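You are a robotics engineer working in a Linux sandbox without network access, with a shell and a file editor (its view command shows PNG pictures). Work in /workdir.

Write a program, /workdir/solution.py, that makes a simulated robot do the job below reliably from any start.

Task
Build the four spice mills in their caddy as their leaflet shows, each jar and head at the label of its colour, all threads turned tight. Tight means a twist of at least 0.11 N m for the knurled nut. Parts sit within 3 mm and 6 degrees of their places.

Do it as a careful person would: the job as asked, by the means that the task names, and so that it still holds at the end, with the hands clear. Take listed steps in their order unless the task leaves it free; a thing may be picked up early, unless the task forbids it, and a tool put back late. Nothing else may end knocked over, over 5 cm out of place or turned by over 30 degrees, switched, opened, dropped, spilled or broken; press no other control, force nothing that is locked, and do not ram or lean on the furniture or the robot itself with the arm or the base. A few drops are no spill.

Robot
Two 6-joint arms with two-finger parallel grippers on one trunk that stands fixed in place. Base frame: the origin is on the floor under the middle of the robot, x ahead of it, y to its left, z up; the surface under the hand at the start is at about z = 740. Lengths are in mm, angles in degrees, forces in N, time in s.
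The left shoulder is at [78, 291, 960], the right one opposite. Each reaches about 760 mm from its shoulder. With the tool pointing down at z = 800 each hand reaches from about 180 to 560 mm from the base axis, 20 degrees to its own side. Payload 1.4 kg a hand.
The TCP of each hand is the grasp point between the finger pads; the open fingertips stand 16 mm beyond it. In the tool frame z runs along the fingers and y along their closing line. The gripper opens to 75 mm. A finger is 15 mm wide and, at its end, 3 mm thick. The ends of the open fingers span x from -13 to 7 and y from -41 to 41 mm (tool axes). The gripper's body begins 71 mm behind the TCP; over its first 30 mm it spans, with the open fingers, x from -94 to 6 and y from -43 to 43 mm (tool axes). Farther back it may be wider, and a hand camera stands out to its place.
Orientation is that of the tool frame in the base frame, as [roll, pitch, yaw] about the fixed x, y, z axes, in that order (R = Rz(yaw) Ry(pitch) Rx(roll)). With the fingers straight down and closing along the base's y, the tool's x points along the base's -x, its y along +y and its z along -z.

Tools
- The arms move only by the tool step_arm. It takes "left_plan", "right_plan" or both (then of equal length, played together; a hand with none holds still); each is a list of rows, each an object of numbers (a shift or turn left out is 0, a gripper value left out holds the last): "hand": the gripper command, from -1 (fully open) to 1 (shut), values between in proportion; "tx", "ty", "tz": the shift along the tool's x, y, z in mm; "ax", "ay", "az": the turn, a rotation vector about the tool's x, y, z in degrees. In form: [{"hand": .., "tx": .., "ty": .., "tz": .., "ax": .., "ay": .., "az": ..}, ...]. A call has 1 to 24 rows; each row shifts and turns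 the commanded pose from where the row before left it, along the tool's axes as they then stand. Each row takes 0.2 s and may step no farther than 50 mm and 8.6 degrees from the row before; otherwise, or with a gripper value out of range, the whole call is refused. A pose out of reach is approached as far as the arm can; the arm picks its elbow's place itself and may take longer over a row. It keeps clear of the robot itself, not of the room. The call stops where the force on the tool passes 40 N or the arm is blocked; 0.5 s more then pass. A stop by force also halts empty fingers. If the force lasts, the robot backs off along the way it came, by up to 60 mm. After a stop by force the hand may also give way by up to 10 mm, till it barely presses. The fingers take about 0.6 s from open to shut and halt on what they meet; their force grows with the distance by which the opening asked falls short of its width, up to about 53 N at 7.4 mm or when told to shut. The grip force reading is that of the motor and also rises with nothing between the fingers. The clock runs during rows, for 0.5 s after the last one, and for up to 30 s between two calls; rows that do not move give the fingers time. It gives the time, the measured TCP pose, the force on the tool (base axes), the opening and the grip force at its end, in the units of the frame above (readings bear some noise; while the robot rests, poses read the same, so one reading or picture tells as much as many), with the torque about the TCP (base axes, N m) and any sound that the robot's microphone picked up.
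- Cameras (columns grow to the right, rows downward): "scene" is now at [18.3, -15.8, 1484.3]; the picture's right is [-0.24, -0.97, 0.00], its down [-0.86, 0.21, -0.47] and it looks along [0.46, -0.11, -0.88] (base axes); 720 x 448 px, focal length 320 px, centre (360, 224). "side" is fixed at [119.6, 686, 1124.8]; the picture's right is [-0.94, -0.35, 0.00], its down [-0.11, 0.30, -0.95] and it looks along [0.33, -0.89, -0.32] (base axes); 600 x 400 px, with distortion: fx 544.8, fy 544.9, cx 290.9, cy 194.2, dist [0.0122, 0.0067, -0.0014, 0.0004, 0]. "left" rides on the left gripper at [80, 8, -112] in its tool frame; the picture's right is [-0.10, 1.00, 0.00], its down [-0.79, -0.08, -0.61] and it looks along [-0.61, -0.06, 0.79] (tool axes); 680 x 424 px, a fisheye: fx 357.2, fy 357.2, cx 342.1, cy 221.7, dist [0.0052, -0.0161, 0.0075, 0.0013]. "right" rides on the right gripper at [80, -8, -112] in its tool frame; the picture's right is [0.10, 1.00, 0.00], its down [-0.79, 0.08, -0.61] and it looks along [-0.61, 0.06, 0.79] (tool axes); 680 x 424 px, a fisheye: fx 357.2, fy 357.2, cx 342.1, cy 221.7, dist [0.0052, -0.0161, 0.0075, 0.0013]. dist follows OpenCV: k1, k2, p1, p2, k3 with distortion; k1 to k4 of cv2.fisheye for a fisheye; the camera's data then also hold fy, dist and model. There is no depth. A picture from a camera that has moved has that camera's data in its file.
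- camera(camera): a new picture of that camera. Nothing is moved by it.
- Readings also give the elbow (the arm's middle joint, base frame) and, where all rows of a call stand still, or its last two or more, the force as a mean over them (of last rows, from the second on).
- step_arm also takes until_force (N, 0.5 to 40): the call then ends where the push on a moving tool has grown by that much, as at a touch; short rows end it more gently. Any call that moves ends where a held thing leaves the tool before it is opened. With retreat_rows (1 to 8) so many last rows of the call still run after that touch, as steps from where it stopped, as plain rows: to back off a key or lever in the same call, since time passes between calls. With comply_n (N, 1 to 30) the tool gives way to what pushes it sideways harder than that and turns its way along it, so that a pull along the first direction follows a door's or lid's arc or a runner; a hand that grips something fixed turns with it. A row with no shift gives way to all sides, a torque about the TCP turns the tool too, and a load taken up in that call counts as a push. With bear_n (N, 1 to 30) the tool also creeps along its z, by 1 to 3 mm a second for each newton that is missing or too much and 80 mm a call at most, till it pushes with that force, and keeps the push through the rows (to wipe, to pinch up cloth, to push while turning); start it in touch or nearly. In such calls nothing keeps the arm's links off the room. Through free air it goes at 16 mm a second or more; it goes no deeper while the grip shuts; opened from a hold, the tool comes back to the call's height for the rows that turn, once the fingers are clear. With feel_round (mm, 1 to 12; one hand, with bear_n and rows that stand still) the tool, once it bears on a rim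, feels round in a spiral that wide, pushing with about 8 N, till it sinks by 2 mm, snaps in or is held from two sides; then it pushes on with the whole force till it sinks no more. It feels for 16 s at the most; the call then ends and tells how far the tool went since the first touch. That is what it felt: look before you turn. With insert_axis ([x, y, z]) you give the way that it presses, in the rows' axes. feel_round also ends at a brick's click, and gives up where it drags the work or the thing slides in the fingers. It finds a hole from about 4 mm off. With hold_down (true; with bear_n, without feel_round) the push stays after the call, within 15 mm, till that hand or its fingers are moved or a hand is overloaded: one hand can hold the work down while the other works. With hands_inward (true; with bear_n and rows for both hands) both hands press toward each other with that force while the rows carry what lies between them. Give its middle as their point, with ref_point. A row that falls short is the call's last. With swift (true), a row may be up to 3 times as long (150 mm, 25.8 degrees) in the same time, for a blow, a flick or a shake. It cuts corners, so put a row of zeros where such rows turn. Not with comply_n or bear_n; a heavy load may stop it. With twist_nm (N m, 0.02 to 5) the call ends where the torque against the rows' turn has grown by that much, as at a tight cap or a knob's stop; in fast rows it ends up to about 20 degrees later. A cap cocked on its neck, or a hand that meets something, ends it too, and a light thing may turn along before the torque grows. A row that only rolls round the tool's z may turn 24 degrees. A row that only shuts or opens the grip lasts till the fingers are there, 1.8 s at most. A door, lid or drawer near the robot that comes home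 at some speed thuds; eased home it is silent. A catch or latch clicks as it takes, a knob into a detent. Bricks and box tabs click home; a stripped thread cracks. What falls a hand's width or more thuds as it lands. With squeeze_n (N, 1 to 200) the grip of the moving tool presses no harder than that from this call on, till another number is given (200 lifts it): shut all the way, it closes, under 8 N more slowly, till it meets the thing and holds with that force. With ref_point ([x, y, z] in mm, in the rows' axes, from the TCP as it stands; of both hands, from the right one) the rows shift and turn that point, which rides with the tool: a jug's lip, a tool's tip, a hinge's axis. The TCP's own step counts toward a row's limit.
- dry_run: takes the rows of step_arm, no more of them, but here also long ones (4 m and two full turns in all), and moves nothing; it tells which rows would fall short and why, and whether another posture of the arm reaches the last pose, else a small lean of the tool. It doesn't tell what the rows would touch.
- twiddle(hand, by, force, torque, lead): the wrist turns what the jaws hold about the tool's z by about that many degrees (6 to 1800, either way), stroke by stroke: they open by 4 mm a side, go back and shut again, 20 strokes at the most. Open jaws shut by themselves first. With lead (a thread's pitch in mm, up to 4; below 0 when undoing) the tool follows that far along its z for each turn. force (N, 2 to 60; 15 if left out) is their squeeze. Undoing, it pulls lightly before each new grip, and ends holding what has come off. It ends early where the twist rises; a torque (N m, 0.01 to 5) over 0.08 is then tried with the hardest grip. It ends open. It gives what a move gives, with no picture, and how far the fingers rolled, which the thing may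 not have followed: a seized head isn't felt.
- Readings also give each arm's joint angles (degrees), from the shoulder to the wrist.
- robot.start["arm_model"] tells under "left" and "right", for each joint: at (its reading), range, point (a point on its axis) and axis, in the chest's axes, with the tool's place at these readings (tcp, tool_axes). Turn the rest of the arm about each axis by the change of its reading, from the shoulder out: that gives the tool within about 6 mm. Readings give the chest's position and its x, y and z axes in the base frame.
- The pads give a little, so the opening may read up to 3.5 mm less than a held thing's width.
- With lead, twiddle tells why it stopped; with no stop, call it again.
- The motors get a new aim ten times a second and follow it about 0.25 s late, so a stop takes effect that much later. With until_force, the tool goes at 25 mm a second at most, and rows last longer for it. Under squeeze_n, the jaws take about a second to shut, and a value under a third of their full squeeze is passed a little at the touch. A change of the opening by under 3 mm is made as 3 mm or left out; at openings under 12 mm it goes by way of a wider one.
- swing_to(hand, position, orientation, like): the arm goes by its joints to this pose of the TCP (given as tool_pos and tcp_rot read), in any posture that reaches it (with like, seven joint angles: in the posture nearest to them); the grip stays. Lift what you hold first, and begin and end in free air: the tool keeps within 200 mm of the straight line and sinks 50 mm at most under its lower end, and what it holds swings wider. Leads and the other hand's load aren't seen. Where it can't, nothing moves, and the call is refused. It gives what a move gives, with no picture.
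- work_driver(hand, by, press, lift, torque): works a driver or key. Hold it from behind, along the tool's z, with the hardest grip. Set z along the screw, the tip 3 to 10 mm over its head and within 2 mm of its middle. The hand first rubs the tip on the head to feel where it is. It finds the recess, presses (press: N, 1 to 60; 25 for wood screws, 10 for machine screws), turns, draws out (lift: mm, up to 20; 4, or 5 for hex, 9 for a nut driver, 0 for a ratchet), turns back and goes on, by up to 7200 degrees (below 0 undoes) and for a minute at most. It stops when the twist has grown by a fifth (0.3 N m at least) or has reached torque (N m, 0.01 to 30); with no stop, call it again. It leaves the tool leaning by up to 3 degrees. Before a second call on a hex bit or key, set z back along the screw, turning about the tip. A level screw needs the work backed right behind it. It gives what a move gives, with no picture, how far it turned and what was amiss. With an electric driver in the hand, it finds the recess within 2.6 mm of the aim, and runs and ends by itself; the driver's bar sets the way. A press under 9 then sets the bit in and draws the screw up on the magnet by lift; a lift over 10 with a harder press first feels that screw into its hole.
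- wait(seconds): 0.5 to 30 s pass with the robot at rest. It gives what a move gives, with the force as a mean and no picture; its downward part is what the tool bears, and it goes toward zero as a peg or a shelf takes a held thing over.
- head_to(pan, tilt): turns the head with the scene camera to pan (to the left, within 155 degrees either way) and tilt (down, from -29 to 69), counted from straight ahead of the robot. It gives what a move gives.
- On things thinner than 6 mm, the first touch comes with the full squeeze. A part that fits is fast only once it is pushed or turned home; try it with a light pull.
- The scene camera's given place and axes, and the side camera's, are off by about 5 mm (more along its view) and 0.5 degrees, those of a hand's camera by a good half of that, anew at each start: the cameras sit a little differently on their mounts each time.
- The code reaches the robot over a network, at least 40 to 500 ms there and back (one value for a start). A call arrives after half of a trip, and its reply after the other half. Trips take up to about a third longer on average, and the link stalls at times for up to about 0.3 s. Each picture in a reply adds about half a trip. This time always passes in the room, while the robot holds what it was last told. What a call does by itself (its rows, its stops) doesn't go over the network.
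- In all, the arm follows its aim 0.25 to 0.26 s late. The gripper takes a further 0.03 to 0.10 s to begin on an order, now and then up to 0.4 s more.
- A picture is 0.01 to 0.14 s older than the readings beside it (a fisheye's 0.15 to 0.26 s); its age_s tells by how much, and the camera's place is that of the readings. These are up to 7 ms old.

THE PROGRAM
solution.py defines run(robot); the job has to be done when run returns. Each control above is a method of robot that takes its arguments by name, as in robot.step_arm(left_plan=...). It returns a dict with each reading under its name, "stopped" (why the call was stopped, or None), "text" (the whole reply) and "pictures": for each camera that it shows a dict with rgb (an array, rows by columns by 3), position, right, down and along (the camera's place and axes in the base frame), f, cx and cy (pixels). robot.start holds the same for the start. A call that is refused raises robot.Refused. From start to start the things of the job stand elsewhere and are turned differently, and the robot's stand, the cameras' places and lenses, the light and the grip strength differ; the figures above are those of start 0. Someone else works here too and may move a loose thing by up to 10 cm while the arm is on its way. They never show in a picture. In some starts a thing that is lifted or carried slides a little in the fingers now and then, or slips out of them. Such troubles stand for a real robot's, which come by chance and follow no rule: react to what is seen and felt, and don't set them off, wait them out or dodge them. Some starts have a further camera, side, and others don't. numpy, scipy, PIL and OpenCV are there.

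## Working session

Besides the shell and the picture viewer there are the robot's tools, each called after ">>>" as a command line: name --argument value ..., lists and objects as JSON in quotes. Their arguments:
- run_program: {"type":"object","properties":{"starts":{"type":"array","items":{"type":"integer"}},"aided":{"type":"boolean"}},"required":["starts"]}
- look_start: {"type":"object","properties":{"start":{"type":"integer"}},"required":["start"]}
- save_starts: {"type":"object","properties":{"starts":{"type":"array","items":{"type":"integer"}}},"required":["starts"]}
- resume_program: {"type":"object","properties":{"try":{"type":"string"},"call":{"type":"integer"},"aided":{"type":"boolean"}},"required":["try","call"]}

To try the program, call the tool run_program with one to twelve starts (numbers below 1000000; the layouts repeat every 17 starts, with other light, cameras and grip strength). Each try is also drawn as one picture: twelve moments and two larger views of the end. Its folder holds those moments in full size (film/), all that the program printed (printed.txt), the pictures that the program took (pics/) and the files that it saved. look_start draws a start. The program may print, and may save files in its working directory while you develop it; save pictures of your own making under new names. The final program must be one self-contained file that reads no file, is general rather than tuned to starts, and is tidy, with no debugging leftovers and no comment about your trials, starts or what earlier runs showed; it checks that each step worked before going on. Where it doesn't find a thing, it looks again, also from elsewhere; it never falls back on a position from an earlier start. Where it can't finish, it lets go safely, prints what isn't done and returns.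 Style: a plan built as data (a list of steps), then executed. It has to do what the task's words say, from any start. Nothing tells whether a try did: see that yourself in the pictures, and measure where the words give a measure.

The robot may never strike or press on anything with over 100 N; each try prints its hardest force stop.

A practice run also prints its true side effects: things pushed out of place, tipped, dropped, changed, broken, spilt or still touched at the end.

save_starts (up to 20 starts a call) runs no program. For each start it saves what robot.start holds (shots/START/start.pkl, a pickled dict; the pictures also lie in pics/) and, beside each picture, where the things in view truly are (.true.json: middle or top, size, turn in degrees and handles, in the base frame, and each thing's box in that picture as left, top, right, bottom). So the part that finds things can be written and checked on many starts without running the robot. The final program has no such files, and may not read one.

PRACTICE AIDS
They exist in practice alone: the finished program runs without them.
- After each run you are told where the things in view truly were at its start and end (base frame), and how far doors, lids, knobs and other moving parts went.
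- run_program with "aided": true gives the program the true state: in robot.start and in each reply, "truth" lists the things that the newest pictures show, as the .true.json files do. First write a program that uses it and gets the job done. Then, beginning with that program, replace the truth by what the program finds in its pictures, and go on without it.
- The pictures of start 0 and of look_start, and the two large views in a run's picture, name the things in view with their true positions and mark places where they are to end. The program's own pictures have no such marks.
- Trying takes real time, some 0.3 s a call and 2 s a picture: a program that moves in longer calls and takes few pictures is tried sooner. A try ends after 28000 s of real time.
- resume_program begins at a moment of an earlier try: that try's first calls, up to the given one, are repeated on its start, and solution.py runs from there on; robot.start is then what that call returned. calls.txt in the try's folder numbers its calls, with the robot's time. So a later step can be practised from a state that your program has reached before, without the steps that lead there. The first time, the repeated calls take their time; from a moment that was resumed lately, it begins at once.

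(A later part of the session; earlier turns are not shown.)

```bash
cd /workdir && cat src/70_skills.py src/80_steps.py
```

```text
# ---------------------------------------------------------------- taking and giving

# What a part is aimed by, and its seat over that thing's foot; over the seat, the heights of its mouth, aim and release.
WayIn = namedtuple("WayIn", "base seat mouth aim release")
WAYS_IN = {"jar": WayIn("caddy", FLOOR, 16, 32, 0), "ring": WayIn("jar", 85, 6.3, 45, 0.5), "cone": WayIn("jar", 85, 34.5, 50, 4),
           "head": WayIn("jar", 83, 9, 45, 0.5), "nut": WayIn("head", 30, 5.8, 22, 0)}
NUDGES = [(0, 0), (0, 0), (1.5, 0), (-1.5, 0), (0, 1.5), (0, -1.5), (3, 0), (-3, 0)]
FAINT, ABSENT = 0.5, 0.3
# How far off (mm) a thing may be at the first view of it, at the second and at the last.
ROUGH, NEAR, FINE = 4.0, 2.0, 1.0
ASKEW = 12 * DEG


class Missing(Trouble):
    """A thing is not where it was last seen."""

    def __init__(self, thing):
        super().__init__(f"the {thing} is not where it was")
        self.thing = thing


class Unseen(Trouble):
    """A thing lies outside the picture, or behind something."""


def base_of(part):
    return next(thing for thing in part.supports if thing.kind == WAYS_IN[part.kind].base)


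def mouth_of(goal):
    return goal.place + (WAYS_IN[goal.kind].mouth if goal.supports else 0.0) * UP


class Skills(Hands):
    """Taking, bringing and screwing, each steered by the hand's camera."""

    def __init__(self, robot):
        super().__init__(robot)
        self.mills = {colour: [] for colour in COLOURS}
        self.carried = self.grip = self.over = self.unchecked = None
        self.threaded = False

    def in_hand(self, arm):
        tcp, rot = arm.pose()
        return Thing(self.load.kind, tcp + rot @ self.load.place, rot @ self.load.axes)

    def hold(self, arm, thing):
        tcp, rot = arm.pose()
        self.load = Thing(thing.kind, (thing.place - tcp) @ rot, rot.T @ thing.axes)

    def holds(self, arm, kind):
        return abs(arm.width - GRIPS[kind].width) < 3

    def locate(self, view, thing, doubt, hiding=()):
        turning = {"jar": 1.0, "caddy": 0.15}.get(thing.kind, 2.0 * thing.lying) * min(doubt, 3)
        hidden = covered_by([*self.room.without(thing), *hiding] + [thing] * int(thing.lying))
        found = fit(thing, view, (doubt, doubt, min(doubt, 2), 0, 0, turning), 2 + 2 * doubt, hidden)
        note('spot', thing, found.place - thing.place, round(wrap(found.yaw - thing.yaw, np.pi / 6) / DEG, 1), round(found.score, 2))  #DEV
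        snap(f'spot {thing.kind} {found.score:.2f}', view, found, *hiding)  #DEV
        return found

    def spot(self, view, thing, doubt, hiding=()):
        """Correct where a standing thing is by a close view; gives the shift. The first view has to show it well."""
        found = self.locate(view, thing, doubt, hiding)
        if doubt == ROUGH and not found.seen:
            raise Unseen(f"the {thing} is out of sight")
        if found.seen and found.score < (FAINT if doubt == ROUGH else ABSENT):
            raise Missing(thing)
        if found.score < FAINT:
            return np.zeros(3)
        shift = found.place - thing.place
        thing.place, thing.axes = found.place, found.axes
        return shift

    def check_neighbours(self, view, thing, shift):
        """Make sure that the loose things round a thing still stand where they did, or seem shifted as it does."""
        shifts = lattice(span(5, 1), span(5, 1), [0])
        scores = []  #DEV
        for other in self.room.without(thing):
            if other.kind in TOPS and not other.supports and np.linalg.norm(other.place - view.place) < 300:
                match = Match(OUTLINES[other.kind], [view], other.place, other.axes, covered_by(self.room.without(other)))
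                whole = len(outline(OUTLINES[other.kind], (view.place - other.place) @ other.axes)[0])
                if match.count > 0.8 * whole:
                    score = match(other.place + np.r_[shifts, shifts + shift], other.axes).max()
                    scores.append((other.kind, round(float(score), 2)))  #DEV
                    if score < 0.4:
                        snap(f'neighbour {other.kind} {score:.2f}', view, other)  #DEV
                        raise Missing(other)
        note('neighbours', scores)  #DEV

    def check_load(self, arm, view, doubt):
        """Correct how the load sits in the fingers by a view."""
        held, play = self.in_hand(arm), max(0.6 * doubt, 0.9)
        if not self.holds(arm, held.kind):
            snap(f'lost {held.kind}', view, held)  #DEV
            raise Trouble(f"the {held} has slipped out")
        found = fit(held, view, (play, 0.4, play, 0.4, 1.5 + play / 2, 0), 2 + play, frame=view.tool)
        if found.score < 0.85:
            found = max(found, fit_slid(held, view), key=lambda thing: thing.score)
        note('load', found.kind, (found.place - held.place) @ view.tool, turn_of(view.tool.T @ found.axes @ held.axes.T @ view.tool) / DEG, round(found.score, 2), arm.width)  #DEV
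        snap(f'load {found.kind} {found.score:.2f}', view, found)  #DEV
        self.hold(arm, found)

    def take(self, thing, grip):
        """Go down a grip's lane, shut the fingers on a thing and lift it."""
        arm, hold, self.grip = grip.arm, GRIPS[thing.kind], grip
        self.travel(arm, *grip.pose(thing, grip.rise), grip.opening)
        view, yaw = arm.look(), thing.yaw
        self.check_neighbours(view, thing, self.spot(view, thing, ROUGH))
        if thing.kind == "jar" or thing.lying:
            grip.rot = about_z(thing.yaw - yaw) @ grip.rot
        if grip.rise > 45:
            arm.glide(*grip.pose(thing, 45))
            self.spot(arm.look(), thing, NEAR)
        arm.glide(*grip.pose(thing, 3), free=False)
        self.spot(arm.look(), thing, NEAR)
        tcp, rot = grip.pose(thing, 1)
        arm.settle(tcp + rot @ PAD, rot, PAD, (1.2, 1.2, 1.2, 2, 2, 2.5))
        miss = arm.miss(tcp + rot @ PAD, rot, PAD)
        note('take miss', miss, felt(arm))  #DEV
        if np.linalg.norm(miss[:2]) > 5 or abs(miss[2]) > (10 if thing.kind == "jar" else 4):
            raise Trouble(f"the fingers do not get down to the {thing}")
        arm.shut(hold.squeeze)
        note('shut', felt(arm))  #DEV
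        if not self.holds(arm, thing.kind):
            raise Trouble(f"the fingers did not get hold of the {thing}")
        self.hold(arm, thing)
        self.load.place[1], self.carried, arm.mass = 0, thing, hold.mass
        self.room.things.remove(thing)
        self.leave(thing, grip)
        note('lifted', self.load.place, felt(arm))  #DEV

    def leave(self, thing, grip):
        for rise in sorted({45, grip.rise}):
            grip.arm.glide(*grip.pose(thing, rise))

    def withdraw(self, arm):
        """Draw the hand up out of wherever it is."""
        tcp, rot = arm.pose()
        way = lane(tcp, rot, RISES)
        usable = np.cumprod(arm.reaches(arm.chain.solve(way, np.tile(rot, (len(way), 1, 1))), 0.0))
        gaps = self.room.hand_gap(arm, way, rot, self.bulk(arm.width))
        end = RISES[np.argmax(usable * (100 + np.minimum(gaps, 20) + np.minimum(RISES, 45) / 5))]
        for rise in sorted({min(end, 45), end} - {0}):
            arm.glide(lane(tcp, rot, rise), rot)

    def tool_for(self, goal, rot):
        """The pose of the tool, near these axes, that brings the load to a goal."""
        righting = np.cross(rot @ self.load.axes[:, 2], goal.axes[:, 2])
        rot = turn(unit(righting) * min(np.linalg.norm(righting), ASKEW)) @ rot
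        if goal.kind == "jar":
            axes = goal.axes.T @ rot @ self.load.axes
            rot = turn(-wrap(np.arctan2(axes[1, 0], axes[0, 0]), np.pi / 2) * goal.axes[:, 2]) @ rot
        return goal.place - rot @ self.load.place, rot

    def sight(self, grip, goal, doubt):
        """Correct the load and its goal by a new view, and give that view."""
        view = grip.arm.look()
        self.check_load(grip.arm, view, doubt)
        if grip.rot @ self.load.axes[:, 2] @ goal.axes[:, 2] < np.cos(ASKEW if goal.supports else 2 * ASKEW):
            raise Trouble(f"the {self.carried} has swung in the fingers")
        if goal.supports:
            base = base_of(goal)
            offset = (goal.place - base.place) @ base.axes
            self.spot(view, base, doubt, [self.in_hand(grip.arm)])
            goal.place, goal.axes = base.place + base.axes @ offset, base.axes
        return view

    def lower(self, grip, goal, height, nudge=(0, 0)):
        """Steer the load toward a height over the mouth of its goal; gives how far aside and how high it then stands."""
        arm, rot = grip.arm, self.tool_for(goal, grip.rot)[1]
        aim = mouth_of(goal) + np.cross(rot[:, 1], UP) * nudge[0] + rot[:, 1] * nudge[1]
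        arm.steer(aim + height * UP, rot, self.load.place, free=self.in_hand(arm).place[2] > aim[2] + 1.5)
        offset = self.in_hand(arm).place - aim
        note('lower', round(height, 1), nudge, offset, felt(arm))  #DEV
        if arm.reply[arm.side + "_ft_force"][2] > 16 and offset[2] > 6:
            raise Trouble(f"something holds up the hand with the {self.carried}")
        return np.linalg.norm(offset[:2]), offset[2]

    def bring(self, grip, goal, aim):
        """Carry the load down a grip's lane to a height from which its goal is seen well."""
        arm, self.grip = grip.arm, grip
        tcp, rot = self.tool_for(goal, grip.rot)
        self.travel(arm, lane(tcp, rot, grip.rise), rot)
        self.over = goal
        try:
            self.sight(grip, goal, ROUGH)
            doubt = NEAR
        except Unseen:
            doubt = ROUGH
        if grip.rise > aim + 10 or doubt == ROUGH:
            for rise in sorted({max(aim, 45), aim}, reverse=True):
                tcp, rot = self.tool_for(goal, grip.rot)
                arm.glide(lane(tcp, rot, rise), rot)
            self.sight(grip, goal, doubt)

    def home_in(self, grip, goal, nudge=(0, 0)):
        """Bring the load to just over the mouth of its goal, correcting its aim as it sinks."""
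        tcp, rot = self.tool_for(goal, grip.rot)
        grip.arm.glide(tcp + mouth_of(goal) - goal.place + 7 * UP, rot, 4, free=False)
        self.sight(grip, goal, FINE)
        for wanted, near in ((4.5, 0.8), (3, 0.8), (2.5, 1.3), (2.5, 1.8), (2.5, 0)):
            aside, height = self.lower(grip, goal, wanted, nudge)
            if aside < near and height < 6:
                break

    def enters(self, grip, goal, nudge):
        """Come down gently on the mouth of a goal; tells whether the load went in."""
        self.home_in(grip, goal, nudge)
        for depth in (5.5, 7.5):
            aside, height = self.lower(grip, goal, -depth, nudge)
            if aside > 4 or height < max(-4.5, 2.8 - WAYS_IN[goal.kind].mouth):
                return aside <= 4
        return False

    def insert(self, grip, goal):
        """Bring the load through its mouth down to its seat, aiming anew where it is held up."""
        way = WAYS_IN[goal.kind]
        self.bring(grip, goal, way.aim)
        if not any(self.enters(grip, goal, nudge) for nudge in NUDGES):
            raise Trouble(f"the {goal} does not go in")
        for push in (0, 2, 4):
            if self.in_hand(grip.arm).place[2] > goal.place[2] + way.release + 2.5:
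                tcp, rot = self.tool_for(goal, grip.rot)
                grip.arm.glide(tcp + (way.release - push) * UP, rot, 3, free=False)
                note('seated', self.in_hand(grip.arm).place - goal.place, felt(grip.arm))  #DEV
        if self.in_hand(grip.arm).place[2] > goal.place[2] + way.release + 4:
            raise Trouble(f"the {goal} sticks on its way in")

    def let_go(self, arm, goal):
        """Open the fingers, and note that what they carried now stands at a goal."""
        thing = self.carried
        self.carried, self.load, self.over, self.threaded, arm.mass = None, None, None, False, 0.0
        thing.place, thing.axes, thing.supports = mouth_of(goal) if goal.kind == "nut" else goal.place, goal.axes, goal.supports
        self.room.things.append(thing)
        if thing.supports:
            self.mills[goal.colour].append(thing)
            self.unchecked = thing
        arm.open(min(GRIPS[goal.kind].width + 15, self.grip.opening))

    def set_down(self, grip, stop):
        """Put the load on the table; a spot where it does not get down is not tried again."""
        try:
            self.bring(grip, stop, 45)
            self.home_in(grip, stop)
            self.lower(grip, stop, -1)
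            if self.lower(grip, stop, -3)[1] > 5:
                raise Trouble(f"the {stop} does not get down to the table")
        except Trouble:
            self.room.shun(stop.place)
            raise
        self.let_go(grip.arm, stop if stop.lying else stood(stop.kind, stop.place, stop.yaw))
        self.leave(stop, grip)

    def seating(self, view, part, doubt):
        """How high (mm) and how aslant (degrees) a part stands in its seat, by a view."""
        base = base_of(part)
        part.place = part.place + self.spot(view, base, doubt)
        level = base.place[2] + WAYS_IN[part.kind].seat
        if part.kind != "jar":
            part.place[:2] = base.place[:2]
        play = {"jar": (1.2, 1.2, 3, 2, 2, 2), "nut": (0.15, 0.15, 2, 0.5, 0.5, 0)}.get(part.kind, (0.4, 0.4, 3, 2, 2, 0))
        found = fit(part, view, play, 4, covered_by(self.room.without(part)))
        height, slant = found.place[2] - level, np.arccos(found.axes[2, 2]) / DEG
        note('seating', part, found.place - part.place, 'height', round(height, 2), 'slant', round(slant, 1), 'score', round(found.score, 2))  #DEV
        snap(f'seat {part.kind} {found.score:.2f} h{height:.1f}', view, found, base)  #DEV
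        if found.score < FAINT:
            raise Missing(part)
        part.place[2] = found.place[2] if part.kind == "nut" or height > 3.2 else level
        if part.kind == "jar":
            part.place[:2], part.axes = found.place[:2], about_z(found.yaw)
        return height, slant

    def sits_right(self, view, part, doubt):
        height, slant = self.seating(view, part, doubt)
        return height < {"jar": 6.0, "nut": 7.5}.get(part.kind, 3.2) and slant < 5

    def swing(self, arm, place, point, rot, start, end):
        """Turn the tool about the upright through a place, where a point of the tool stays."""
        rots = about_z(np.r_[np.linspace(start, end, int(abs(end - start) / DEG / 6.5) + 2)[1:], end]) @ rot
        arm.follow(arm.joints_for(place - rots @ point, rots), free=False)
        return arm.reply[arm.side + "_moment"][2]

    def is_fast(self, grip, goal):
        """Pull lightly at the nut in hand; it is fast if the head stays put in the hand's view as the hand rises."""
        arm, head = grip.arm, base_of(goal)
        before = self.sight(grip, goal, NEAR).project(goal.place)
        note('nut offset', self.in_hand(arm).place - goal.place)  #DEV
        tcp, rot = arm.pose()
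        for pull in (5, 8, 11, 14):
            arm.glide(tcp + pull * UP, rot, 2, free=False)
            if arm.pose()[0][2] > tcp[2] + 3:
                break
        view = arm.look()
        after = view.project(self.locate(view, head, NEAR, [self.in_hand(arm)]).place + goal.place - head.place)
        note('pull', pull, arm.pose()[0] - tcp, 'moved', after - before, 'if loose', view.project(goal.place) - before, felt(arm))  #DEV
        if np.linalg.norm(after - before) > np.linalg.norm(after - view.project(goal.place)):
            return False
        arm.glide(tcp - UP, rot, 2, free=False)
        return True

    def start_thread(self, grip, goal):
        """Set the nut in hand on its spindle and give it a first turn, aiming anew till it is fast."""
        arm = grip.arm
        self.bring(grip, goal, WAYS_IN["nut"].aim)
        for nudge in NUDGES:
            self.home_in(grip, goal, nudge)
            self.threaded = True
            for depth in (2.5, 4.5):
                self.lower(grip, goal, -depth, nudge)
            rot, point = self.tool_for(goal, grip.rot)[1], self.load.place
            top = np.r_[self.in_hand(arm).place[:2], mouth_of(goal)[2]]
            self.swing(arm, top - 4.5 * UP, point, rot, 0, -grip.arc)
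            note('first turn', self.in_hand(arm).place - goal.place, felt(arm))  #DEV
            if self.is_fast(grip, goal):
                self.let_go(arm, goal)
            self.swing(arm, top + 5 * UP, point, rot, -grip.arc, 0)
            self.threaded = False
            if not self.carried:
                return
        raise Trouble("the nut does not take its thread")

    def turn_tight(self, nut, grip):
        """Turn a nut down stroke by stroke, till it lies on its head and the twist has grown well past tight."""
        arm, rot = grip.arm, grip.rot
        point = (nut.place - grip.pose(nut)[0]) @ rot
        running, hard, squeeze, idle = [0.06], [False], 35, 0
        for _ in range(45):
            height, _ = self.seating(arm.look(), nut, NEAR)
            if sum(hard[-3:]) >= 2 and height < 1.5:
                return
            idle += height < 0.4
            if idle > 2:
                squeeze, idle = min(squeeze + 10, 50), 0
            arm.settle(nut.place + 1.5 * UP, rot, point, (1.0, 1.0, 1.2, 2, 2, 5), 3)
            arm.shut(squeeze)
            if not self.holds(arm, "nut"):
                raise Trouble("the fingers did not get hold of the nut")
            tcp, now = arm.pose()
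            held, angle = (nut.place - tcp) @ now * [1, 0, 1], 0.0
            before, twists = felt(arm), []  #DEV
            while angle > 10 * DEG - grip.arc:
                end = max(angle - (np.pi if height > 1.5 else 15 * DEG if any(hard[-2:]) else 30 * DEG), -grip.arc)
                twist, angle = self.swing(arm, nut.place - 1.0 * UP, held, rot, angle, end), end
                twists.append(twist)  #DEV
                hard.append(height <= 1.5 and twist > np.median(running) + 0.15)
                if height > 1.5:
                    running.append(twist)
                if sum(hard[-3:]) >= 2:
                    break
            note('stroke', round(height, 2), squeeze, 'twists', twists, 'held', held - point, self.in_tool(arm, held) - nut.place, before, felt(arm))  #DEV
            arm.open(grip.opening)
            self.swing(arm, nut.place + 4 * UP, point, rot, angle, 0)
        raise Trouble("the nut does not get tight")

    def in_tool(self, arm, point):  #DEV
        tcp, rot = arm.pose(); return tcp + rot @ point  #DEV


# ---------------------------------------------------------------- the steps of the job

ORDER = list(WAYS_IN)


class Job(Skills):
    """The steps of the plan, and what to do when one goes wrong."""

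    def __init__(self, robot):
        super().__init__(robot)
        self.caddy, self.tight, self.lost = None, [], []

    def loose(self, kind):
        return [part for part in self.room.parts(kind) if part not in self.mounted(kind)]

    def seat(self, colour, kind, below):
        """The place of a part in the mill of a colour, on the parts below it."""
        goal = Thing(kind, np.zeros(3))
        goal.supports, goal.colour = [self.caddy, *below], colour
        base = base_of(goal)
        goal.place = base.place + base.axes @ [0, self.pockets[colour] * (kind == "jar"), WAYS_IN[kind].seat]
        goal.axes = base.axes
        return goal

    def grips_on(self, thing, beside=None):
        return grips_on(self.room, self.arms, thing, self.room.without(thing) if beside is None else beside)

    def clear_way(self):
        """Move to the front those loose parts that the built mills would put out of reach."""
        built = []
        for colour in COLOURS:
            jar = self.seat(colour, "jar", [])
            built += [jar, self.seat(colour, "head", [jar])]
        for part in [part for kind in ORDER[1:] for part in self.loose(kind) if not part.lying]:
            later = least_cost(self.grips_on(part, self.room.without(part, *self.room.parts("jar")) + built))
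            takes = self.grips_on(part) if later > 5.5 else {}
            if least_cost(takes) < later - 2.5:
                stops = stops_for(self.room, self.arms, part, self.room.without(part) + built)
                _, take, put, stop = min(((*best_pair(takes, there), stop) for stop, there in stops), key=lambda leg: leg[0])
                note('CLEAR', part, part.place, round(later, 1), round(least_cost(takes), 1), stop.place)  #DEV
                if take:
                    self.take(part, take)
                    self.set_down(put, stop)

    def next_pair(self, kind):
        """The loose part and the seat for it that are the easiest now."""
        parts = self.loose(kind)
        goals = [self.seat(colour, kind, mill) for colour, mill in self.mills.items() if len(mill) == ORDER.index(kind)]
        if not parts:
            raise Trouble(f"no loose {kind} is known")
        takes, gives = [self.grips_on(part) for part in parts], [self.grips_on(goal) for goal in goals]
        costs = np.array([[min(best_pair(take, give)[0], least_cost(take) + least_cost(give) + 8)
                           + 12 * part.lying + 10 * HOPELESS * (part.colour not in (None, goal.colour))
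                           for goal, give in zip(goals, gives)] for part, take in zip(parts, takes)])
        row, column = min(zip(*linear_sum_assignment(costs)), key=lambda pair: costs[pair])
        return parts[row], goals[column]

    def fetch(self, part, goal):
        """Take a part in a grip that serves its goal, by way of the table if need be; gives the grip for the goal."""
        self.stand_up(part)
        for _ in range(3):
            take, give, end = plan_carry(self.room, self.arms, part, goal)
            note('CARRY', part, part.place, 'to', goal.colour, take.arm.side, 'lean', round(take.lean), [(round(np.arctan2(-g.rot[0, 1], g.rot[1, 1]) / DEG), g.rise, round(g.cost, 1)) for g in (take, give)], round(give.arc / DEG), '' if end is goal else end.place)  #DEV
            self.take(part, take)
            if end is goal:
                return give
            self.set_down(give, end)
        raise Trouble(f"no grip brings the {part} to its place")

    def best_grip(self, thing):
        grips = self.grips_on(thing).values()
        if not grips:
            raise Trouble(f"no arm gets at the {thing}")
        return min(grips, key=lambda grip: grip.cost)

    def mounted(self, kind):
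        return [part for mill in self.mills.values() for part in mill if part.kind == kind]

    def mount(self, kind, count):
        """See to it that so many parts of a kind are in their places."""
        while len(self.mounted(kind)) < count:
            part, goal = self.next_pair(kind)
            give = self.fetch(part, goal)
            if kind == "nut":
                self.start_thread(give, goal)
            else:
                self.insert(give, goal)
                self.let_go(give.arm, goal)
            give.arm.glide(*give.pose(goal, 30))
            if not self.sits_right(give.arm.look(), part, NEAR):
                raise Trouble(f"the {part} does not sit right")
            self.unchecked = None
            self.leave(goal, give)

    def tighten(self):
        """Turn tight the nuts that are on their spindles."""
        for nut in [nut for nut in self.mounted("nut") if nut not in self.tight]:
            grip = self.grip = self.best_grip(nut)
            note('TIGHTEN', grip.arm.side, 'lean', round(grip.lean), round(np.arctan2(-grip.rot[0, 1], grip.rot[1, 1]) / DEG), 'arc', round(grip.arc / DEG), round(grip.cost, 1))  #DEV
            self.travel(grip.arm, *grip.pose(nut, grip.rise), grip.opening)
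            self.seating(grip.arm.look(), nut, ROUGH)
            for rise in (45, 4):
                grip.arm.glide(*grip.pose(nut, rise))
            self.turn_tight(nut, grip)
            self.tight.append(nut)
            self.leave(nut, grip)

    def put_aside(self, arm):
        """Put what the hand carries on a bare spot."""
        x, _, z = self.load.axes[:, 2]
        lean = 10 * round(np.arctan2(-x, -z) / DEG / 10)
        _, put, stop = plan_landing(self.room, {arm.side: arm}, self.carried, {(arm.side, lean): self.grip})
        note('ASIDE', self.carried, lean, put.lean, round(put.cost, 1), stop.place, stop.axes[:, 2])  #DEV
        self.set_down(put, stop)

    def stand_up(self, part):
        """Stand a part on the table again if it has fallen over."""
        for _ in range(3):
            if part.lying:
                take, put, stop = plan_landing(self.room, self.arms, part, self.grips_on(part))
                note('RIGHT', part, part.place, round(part.yaw / DEG), take.arm.side, 'lean', take.lean, put.lean, round(take.cost, 1), round(put.cost, 1), stop.place, stop.lying, round(stop.yaw / DEG))  #DEV
                self.take(part, take)
                self.set_down(put, stop)
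        if part.lying:
            raise Trouble(f"the {part} could not be stood up")

    def free_hand(self):
        """Let the working hand draw up, empty."""
        arm = self.busy
        if arm is None:
            return
        part = self.carried
        if part is None:
            arm.open(arm.width + 14)
        elif self.threaded or not self.holds(arm, part.kind):
            seated = self.over is not None and self.over.supports
            self.let_go(arm, self.over if seated else stood(part.kind, self.in_hand(arm).place))
            self.lost += [] if seated else [part]
        self.over = None
        self.withdraw(arm)
        if self.carried:
            self.put_aside(arm)

    def examine(self, part):
        """Judge a part in its seat from other sides: leave it, take it off again or give it up as lost."""
        views, verdicts = [], []
        for _ in range(3):
            for view in self.look_at(part.place + 10 * UP, views, 200):
                views.append(view)
                try:
                    verdicts.append(self.sits_right(view, part, ROUGH))
                except Missing:
                    pass
            if sum(verdicts) == 2:
                break
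        note('examined', part, verdicts)  #DEV
        if 2 * sum(verdicts) <= len(verdicts):
            if verdicts:
                self.take(part, self.best_grip(part))
            else:
                part.place[2], part.supports = TABLE, ()
                self.lost.append(part)
            for mill in self.mills.values():
                mill[:] = [other for other in mill if other is not part]
        self.unchecked = None

    def find_caddy_again(self):
        """Find where the caddy stands now, and move with it what it holds."""
        views = []
        for y in (-120, -40, 40, 120) * 2:
            place = self.caddy.place + self.caddy.axes @ [0, y, FLOOR]
            views += self.look_at(place, nearby(views, place, 350), 280)
        found = find_caddy(views, 0)
        note('caddy again', found.place - self.caddy.place, found.score)  #DEV
        if found.score < FAINT:
            raise Trouble("the caddy was not found")
        rot = found.axes @ self.caddy.axes.T
        for thing in [part for mill in self.mills.values() for part in mill] + [self.caddy]:
            thing.place, thing.axes = found.place + rot @ (thing.place - self.caddy.place), rot @ thing.axes

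    def recover(self, trouble):
        """Free the hand, and find what has gone astray."""
        if self.grip:
            self.room.failed.append(self.grip)
        missing = trouble.thing if isinstance(trouble, Missing) else None
        if missing in self.room.things and missing.kind in ORDER and missing in self.loose(missing.kind):
            self.lost.append(missing)
        self.free_hand()
        if missing and missing is self.caddy:
            self.find_caddy_again()
        if missing in self.mounted("nut") and missing not in self.tight:
            self.unchecked = missing
        if self.unchecked:
            self.examine(self.unchecked)
            self.free_hand()
        while self.lost:
            self.search(self.lost[0])
            self.lost.pop(0)
        for part in [part for kind in ORDER for part in self.loose(kind) if part.lying]:
            if least_cost(self.grips_on(part)) < 5:
                self.stand_up(part)

    def perform(self, action, *details):
        """Do one step, and try again from a safe state when it goes wrong."""
        trouble, self.room.failed = None, []
        for _ in range(7):
            try:
                if trouble:
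                    self.recover(trouble)
                getattr(self, action)(*details)
                return
            except Trouble as new:
                trouble = new
                print(f"{action}: {trouble}")
                note('TROUBLE', trouble)  #DEV
                checkpoint(self); DEV.get('halt') and 1 / 0  #DEV
        raise trouble

    def give_up(self):
        """Put down what is in hand and draw back, as far as that can be done."""
        for action in (self.free_hand, self.park):
            try:
                action()
            except Trouble as trouble:
                print(trouble)

    def undone(self):
        missing = [f"the {colour} mill's {kind}" for colour, mill in self.mills.items() for kind in ORDER[len(mill):]]
        return missing + [f"tightening the {nut.supports[1].colour} mill's nut" for nut in self.mounted("nut") if nut not in self.tight]


MILLS = (1, 2, 3, 4)
PLAN = ([("survey",)]
        + [step for count in MILLS for step in (("clear_way",), ("mount", "jar", count))]
        + [("mount", kind, count) for kind in ("ring", "cone", "head") for count in MILLS]
        + [step for count in MILLS for step in (("mount", "nut", count), ("tighten",))]
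        + [("park",)])
```

```bash
cd /workdir/dev && cat p3.py && nproc && ls ../runs | grep -E '^03[24]' | tr '\n' ' ' && for s in 34 35 37 42; do (python p3.py 032_start$s > /tmp/p3_$s.txt 2>&1 &) ; done; sleep 100; tail -n 30 /tmp/p3_*.txt | cut -c1-200
```

```text
from s1 import *
import lib
def fresh(run):
    j=next(s for s in (state(run,k) for k in range(1,9)) if hasattr(s,"pockets")); j.over=None; j.threaded=False
    c=j.caddy
    j.room.things=[t for t in j.room.things if t.kind!='wall']+[Thing("wall", c.place + c.axes @ [x, y, 0], c.axes @ about_z(yaw * DEG)) for x, y, yaw in Room.WALLS]
    def take(t,g): j.carried=t; j.room.things.remove(t); out.append(f"{t.kind[0]}{g.arm.side[0].upper()}{g.lean:.0f}:{g.cost:.0f}")
    def let_go(g,goal):
        t=j.carried; t.place,t.axes,t.supports=goal.place,goal.axes,goal.supports; j.room.things.append(t); out[-1]+=f"/{g.cost:.0f}"+('' if goal.supports else '*')
        if t.supports: j.mills[goal.colour].append(t)
    j.take=take; j.let_go=lambda *a:0; j.set_down=j.insert=j.start_thread=let_go
    j.seating=lambda *a:(0,0); j.leave=j.travel=j.park=lambda *a:0; j.turn_tight=lambda n,g: out.append(f"T{g.lean:.0f}/{g.arc/DEG:.0f}")
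    for a in j.arms.values(): a.glide=a.look=lambda *a:0
    return j
lib.note=lambda *a:0
out=[]
for n in sys.argv[1:]:
    out=[]; j=fresh(n); t0=time.time()
    try:
        for s in PLAN[1:]: getattr(j,s[0])(*s[1:])
    except Trouble as e: out.append(f'FAIL {e}')
    print(n,f'{time.time()-t0:.0f}s',*out,flush=True)
2
032_start34 032_start35 032_start37 032_start42 032_start47 032_start48 032_start53 032_start55 032_start56 032_start57 032_start58 032_start60 034_start0 034_start13 034_start2 034_start7 034_start8 ==> /tmp/p3_34.txt <==
032_start34 66s jR10:0/0 jR15:0/0 jR5:0/0 jL10:0/0* jR5:0/0 rR10:0/0 rR10:0/0 rR10:0/0 rR10:0/0 cR10:0/0 cR15:0/0 cR10:0/0 cR20:0/0 hR10:0/0 hR10:0/0 hR10:0/0 hR10:0/0 nR10:1/1 T10/180 nR10:1/1 T10/18

==> /tmp/p3_35.txt <==
032_start35 71s nR25:2/2* jR10:0/0 jR10:0/0 jR20:0/1 jL25:0/0* jR5:0/0 rR10:0/0 rR15:0/0 rR20:0/0 rL25:0/0 cR10:0/0 cR15:0/0 cR5:0/0 cR5:0/0 hR10:0/0 hR10:0/0 hR10:0/0 hR10:0/0 nR10:1/1 T10/180 nR10:1

==> /tmp/p3_37.txt <==
032_start37 58s jR15:0/0 jR30:1/1 jL15:0/0* jR20:0/1 jL20:0/0* jR20:0/1 rR20:0/0 rR25:0/0 rL40:2/3 rL35:1/1* rR20:0/0 cR20:0/0 cR20:0/0 cR25:0/0 cR30:1/1 hR20:0/0 hR25:0/0 hR20:1/0 hR50:4/3* hR30:1/1 

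==> /tmp/p3_42.txt <==
032_start42 75s cL25:1/0* jR10:0/0 jL10:0/0 jL5:0/0 jL30:1/2 rL10:0/0 rR10:0/0 rL15:0/0 rR20:0/0 cR10:0/0 cL10:0/0 cR10:0/0 cR10:0/0 hR10:0/0 hR15:0/0 hR10:0/0 hR10:0/0 nR10:1/1 T10/180 nR5:2/1 T5/180
```

```bash
cd /workdir/dev && cat m_drop.py; grep -nE "ASIDE|RIGHT|TROUBLE|shut|load|take miss|lower" ../runs/034_start0/log.txt | cut -c1-220 | tail -50
```

```text
def tip_over(job, part, drop):
    "let the part go so far aslant that it falls over"
    beside = job.room.without(part); over = 60 if part.kind != 'jar' else 90
    takes = grips_on(job.room, job.arms, part, beside, np.arange(0, 51, 10))
    legs = []; rng = np.random.default_rng(int(abs(part.place[0]) * 4))
    for spot in free_spots(job.room, beside, max(TOPS[part.kind][0] / 2, 30)):
        for heading in rng.uniform(0, 2 * np.pi, 5):
            if part.kind == 'jar':
                stop = laid(part.kind, spot, heading); there = grips_on(job.room, job.arms, stop, beside); legs.append((*best_pair(takes, there), stop))
            else:
                for put in grips_on(job.room, job.arms, stood(part.kind, spot), beside, [-30, -20]).values():
                    take = takes.get((put.arm.side, put.lean + over))
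                    if take: legs.append((take.cost + put.cost + rng.uniform(0, 3), take, put, Thing(part.kind, spot + 9 * UP, turn(over * DEG * put.rot[:, 1]))))
                break
    cost, take, put, stop = min(legs, key=lambda leg: leg[0], default=[0, None, None, None])
    if take is None: raise Trouble('no way to tip')
    note('TIP', part, part.place, round(cost, 1), stop.place, round(stop.yaw / DEG), take.lean)
    job.take(part, take)
    job.bring(put, stop, 45)
    tcp, rot = job.tool_for(stop, put.rot)
    put.arm.glide(tcp + drop * UP, rot)
    job.let_go(put.arm, stop); job.leave(stop, put)
    part.place, part.axes = np.r_[stop.place[:2], TABLE], np.eye(3)


def run(robot):
    import traceback
    job = resume(robot, *RESUME) if RESUME else Job(Counted(robot))
    if not RESUME: job.step = 0; job.perform('survey')
    Job.nothing = lambda self: None
    for job.step, (kind, k, drop) in list(enumerate([('cone', 0, 3), ('cone', 1, 12), ('jar', 0, 6)]))[job.step:]:
        checkpoint(job)
        part = sorted(job.loose(kind), key=lambda t: np.hypot(t.place[0] - 350, t.place[1]))[k]
        try:
            tip_over(job, part, drop)
        except Trouble as e:
            note('TIP FAILED', e); job.free_hand(); continue
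        job.lost.append(part); checkpoint(job)
        first = [Trouble('test')]
        def once():
            if first: raise first.pop()
            job.stand_up(part)
        job.once = once
        Job.once = lambda self: once(); del job.once
        try:
            job.perform('once'); note('STOOD', part, part.place, part.axes[:, 2]); print('stood', kind)
        except Trouble as e:
            print('FAILED', kind, e); note('FAILED', e); job.lost = []; job.give_up(); return
    job.park()
20:[92] take miss [ 1.33  0.79  1.67  0.14  0.62 -1.97] F[0.  0.1 1.2] Mz-0.03 w32.3 g0.0 
21:[93] shut F[-0.4 -0.5  2.8] Mz-0.03 w13.7 g21.8 
24:[95] ASIDE cone 40 20.0 0.2 [363.25 -47.75 743.35] [0.27 0.21 0.94]
25:[97] load cone [ 0.32  0.35 -0.09] [ 0.07  0.84 -0.  ] 1.21 13.7
26:[99] load cone [-0.05  0.37  0.03] [0.03 0.12 0.  ] 1.12 13.7
27:[100] lower 4.5 (0, 0) [-1.16 -1.79  3.31] F[-0.1  0.1  0.9] Mz0.04 w13.7 g21.6 
28:[101] lower 3 (0, 0) [-1.29 -1.5   2.75] F[-1.1  0.2  0.8] Mz0.03 w13.7 g21.7 
29:[102] lower 2.5 (0, 0) [-0.41 -0.2   2.85] F[-0.7 -1.1  1.5] Mz0.06 w13.7 g22.1 
30:[103] lower -1 (0, 0) [ 0.61  0.82 -0.25] F[-1.3  0.3  1.1] Mz0.02 w13.7 g21.5 
31:[104] lower -3 (0, 0) [ 1.73  0.93 -1.28] F[-2.2  0.4  3.8] Mz-0.02 w13.7 g22.2 
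36:[114] take miss [-0.54 -0.22  0.04 -0.39  0.71  0.65] F[0.7 0.  1.6] Mz0.05 w32.5 g0.0 
37:[115] shut F[0.6 0.2 1.9] Mz0.06 w13.7 g21.8 
39:[119] load cone [ 0.46  0.09 -0.23] [0.04 0.63 0.  ] 0.97 13.7
40:[122] TROUBLE test
45:[150] RIGHT cone [ 363.4  -124.4   749.95] 30 right lean 80 50.0 4.6 3.2 [373.25  12.25 744.9 ] False -2
49:[161] take miss [-1.36 -0.49 -1.56 -1.15  0.69  0.27] F[ 2.3  1.4 -1.6] Mz-0.04 w31.9 g0.1 
74:[163] TROUBLE the right arm was stopped: stopped in row 2 (right hand): the held thing left the tool; the commanded pose is now the measured one
75:[165] RIGHT cone [ 363.47 -123.89  748.82] 30 right lean 80 50.0 6.7 3.2 [373.25  12.25 744.9 ] False -2
79:[172] take miss [ 0.22 -0.11  0.03 -1.05  0.82 -0.44] F[ 2.9  1.2 -0.7] Mz0.06 w31.9 g0.0 
80:[173] shut F[2.8 0.2 0.3] Mz0.05 w15.3 g25.1 
82:[177] load cone [-11.59   0.19  15.6 ] [  0.04 -27.98  -0.01] 1.27 15.3
83:[177] TROUBLE the cone has swung in the fingers
84:[178] ASIDE cone 50 20.0 0.2 [ 383.25 -167.75  744.9 ] [0.46 0.19 0.87]
85:[181] load cone [ 0.15  0.22 -0.65] [ 0.03 -0.27  0.  ] 1.42 15.3
86:[183] load cone [-1.29  0.05 -0.83] [-0.03 -0.02  0.  ] 0.97 15.3
87:[184] lower 4.5 (0, 0) [-1.23  0.04  4.18] F[-0.4  1.3  1.4] Mz0.04 w15.3 g24.6 
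88:[185] lower 3 (0, 0) [-1.83 -0.75  2.43] F[-0.2 -0.1  1.3] Mz0.02 w15.3 g24.5 
89:[186] lower 2.5 (0, 0) [-0.45 -0.06  2.36] F[ 0.  -0.8  1.3] Mz0.01 w15.3 g25.0 
90:[187] lower -1 (0, 0) [-2.54 -0.94 -2.69] F[-0.6  0.1  1.2] Mz-0.02 w15.3 g24.9 
91:[188] lower -3 (0, 0) [-3.67 -1.5  -4.92] F[ 0.2 -0.1  2. ] Mz0.0 w15.3 g24.5 
98:[200] take miss [ 0.33 -0.17  0.93 -0.27 -0.23 -0.32] F[0.3 0.7 1.7] Mz0.0 w68.0 g0.1 
99:[201] shut F[-0.4  0.5  5. ] Mz-0.08 w44.7 g27.2 
102:[207] load jar [-0.48  0.18  0.02] [ 0.13 -0.03  0.  ] 1.19 44.7
103:[210] TROUBLE test
109:[233] RIGHT green jar [592.4   54.06 762.15] 101 left lean 60 60.0 6.7 4.0 [ 363.25 -107.75  740.  ] False 30
114:[242] take miss [-0.82  0.91  0.33  1.25  0.47  0.39] F[ 1.8 -0.7  0.7] Mz-0.02 w67.6 g0.1 
115:[243] shut F[-3.  -0.2  1.7] Mz-0.02 w44.9 g26.2 
117:[248] load jar [-8.17  0.04 23.7 ] [  0.1  -12.68  -0.01] 1.35 44.9
118:[250] load jar [-0.15 -0.08  0.15] [ 0.09 -0.01 -0.  ] 1.38 44.9
119:[252] load jar [-0.04 -0.09  0.05] [ 0.07 -0.   -0.  ] 1.38 44.9
120:[253] lower 4.5 (0, 0) [ 0.2  -1.64  5.3 ] F[-0.2  0.3 -0.2] Mz-0.01 w44.9 g26.0 
121:[254] lower 3 (0, 0) [-0.04 -0.07  2.8 ] F[-0.9  0.6  0.1] Mz-0.01 w44.9 g25.9 
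122:[255] lower -1 (0, 0) [ 1.11 -1.65  0.33] F[-0.1  0.8  0.5] Mz0.0 w44.9 g25.8 
123:[256] lower -3 (0, 0) [ 0.83 -1.1  -2.19] F[0.2 0.1 0. ] Mz-0.01 w44.9 g25.6 
```

```bash
cd /workdir/dev && cat sm.py && python sm.py 034 0:172 0:170 0:177 0:181 0:183 && ls ../runs/034_start0/snaps | tr '\n' ' '; cat /tmp/p3_*.txt | cut -c150-600
```

```text
# sm.py RUN start:call ... : last snap at or before each call
import sys,glob,cv2,numpy as np
I=[]
for a in sys.argv[2:]:
    s,c=a.split(':'); F=[f for f in sorted(glob.glob(f'/workdir/runs/{sys.argv[1]}_start{s}/snaps/*.png')) if int(f.split('/')[-1][:4])<=int(c)]
    im=cv2.imread(F[-1]); cv2.putText(im,s,(3,325),0,.5,(0,255,0)); I.append(im)
n=min(4,len(I))
while len(I)%n: I.append(I[0]*0)
cv2.imwrite('/workdir/v/a.png',np.vstack([np.hstack(I[k:k+n]) for k in range(0,len(I),n)]))
0086_001_spot_cone_1.74.pkl 0086_001_spot_cone_1.74.png 0088_002_spot_cone_1.27.pkl 0088_002_spot_cone_1.27.png 0097_003_load_cone_1.21.pkl 0097_003_load_cone_1.21.png 0099_004_load_cone_1.12.pkl 0099_004_load_cone_1.12.png 0108_005_spot_cone_1.78.pkl 0108_005_spot_cone_1.78.png 0110_006_spot_cone_1.33.pkl 0110_006_spot_cone_1.33.png 0119_007_load_cone_0.97.pkl 0119_007_load_cone_0.97.png 0135_008_candidate_cone_0.35.pkl 0135_008_candidate_cone_0.35.png 0137_009_candidate_cone_0.17.pkl 0137_009_candidate_cone_0.17.png 0140_010_candidate_cone_0.24.pkl 0140_010_candidate_cone_0.24.png 0150_011_candidate_cone_1.06.pkl 0150_011_candidate_cone_1.06.png 0155_012_spot_cone_0.87.pkl 0155_012_spot_cone_0.87.png 0157_013_spot_cone_1.12.pkl 0157_013_spot_cone_1.12.png 0167_014_spot_cone_0.59.pkl 0167_014_spot_cone_0.59.png 0169_015_spot_cone_0.52.pkl 0169_015_spot_cone_0.52.png 0177_016_load_cone_1.27.pkl 0177_016_load_cone_1.27.png 0181_017_load_cone_1.42.pkl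 0181_017_load_cone_1.42.png 0183_018_load_cone_0.97.pkl 0183_018_load_cone_0.97.png 0195_019_spot_jar_1.31.pkl 0195_019_spot_jar_1.31.png 0197_020_spot_jar_1.23.pkl 0197_020_spot_jar_1.23.png 0199_021_spot_jar_0.75.pkl 0199_021_spot_jar_0.75.png 0207_022_load_jar_1.19.pkl 0207_022_load_jar_1.19.png 0223_023_candidate_jar_0.30.pkl 0223_023_candidate_jar_0.30.png 0225_024_candidate_jar_0.18.pkl 0225_024_candidate_jar_0.18.png 0227_025_candidate_jar_0.22.pkl 0227_025_candidate_jar_0.22.png 0233_026_candidate_jar_0.98.pkl 0233_026_candidate_jar_0.98.png 0236_027_spot_jar_1.08.pkl 0236_027_spot_jar_1.08.png 0238_028_spot_jar_0.99.pkl 0238_028_spot_jar_0.99.png 0240_029_spot_jar_0.98.pkl 0240_029_spot_jar_0.98.png 0248_030_load_jar_1.35.pkl 0248_030_load_jar_1.35.png 0250_031_load_jar_1.38.pkl 0250_031_load_jar_1.38.png 0252_032_load_jar_1.38.pkl 0252_032_load_jar_1.38.png  hR10:0/0 hR10:0/0 nR10:1/1 T10/180 nR10:1/1 T10/180 nR20:2/2 T10/150 nR5:4/1 T5/180
 hR10:0/0 hR10:0/0 hR10:0/0 nR10:1/1 T10/180 nR10:1/1 T10/180 nR15:1/2 T15/150 nR10:4/1 T10/180
:1/1 hR20:0/0 hR25:0/0 hR20:1/0 hR50:4/3* hR30:1/1 nR20:2/3 T25/120 nR25:2/3 T25/113 nR25:2/4 T30/97 nR30:2/5 T30/53
0 hR10:0/0 hR10:0/0 nR10:1/1 T10/180 nR5:2/1 T5/180 nL10:1/1 T10/180 nR10:2/1 T10/180
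```

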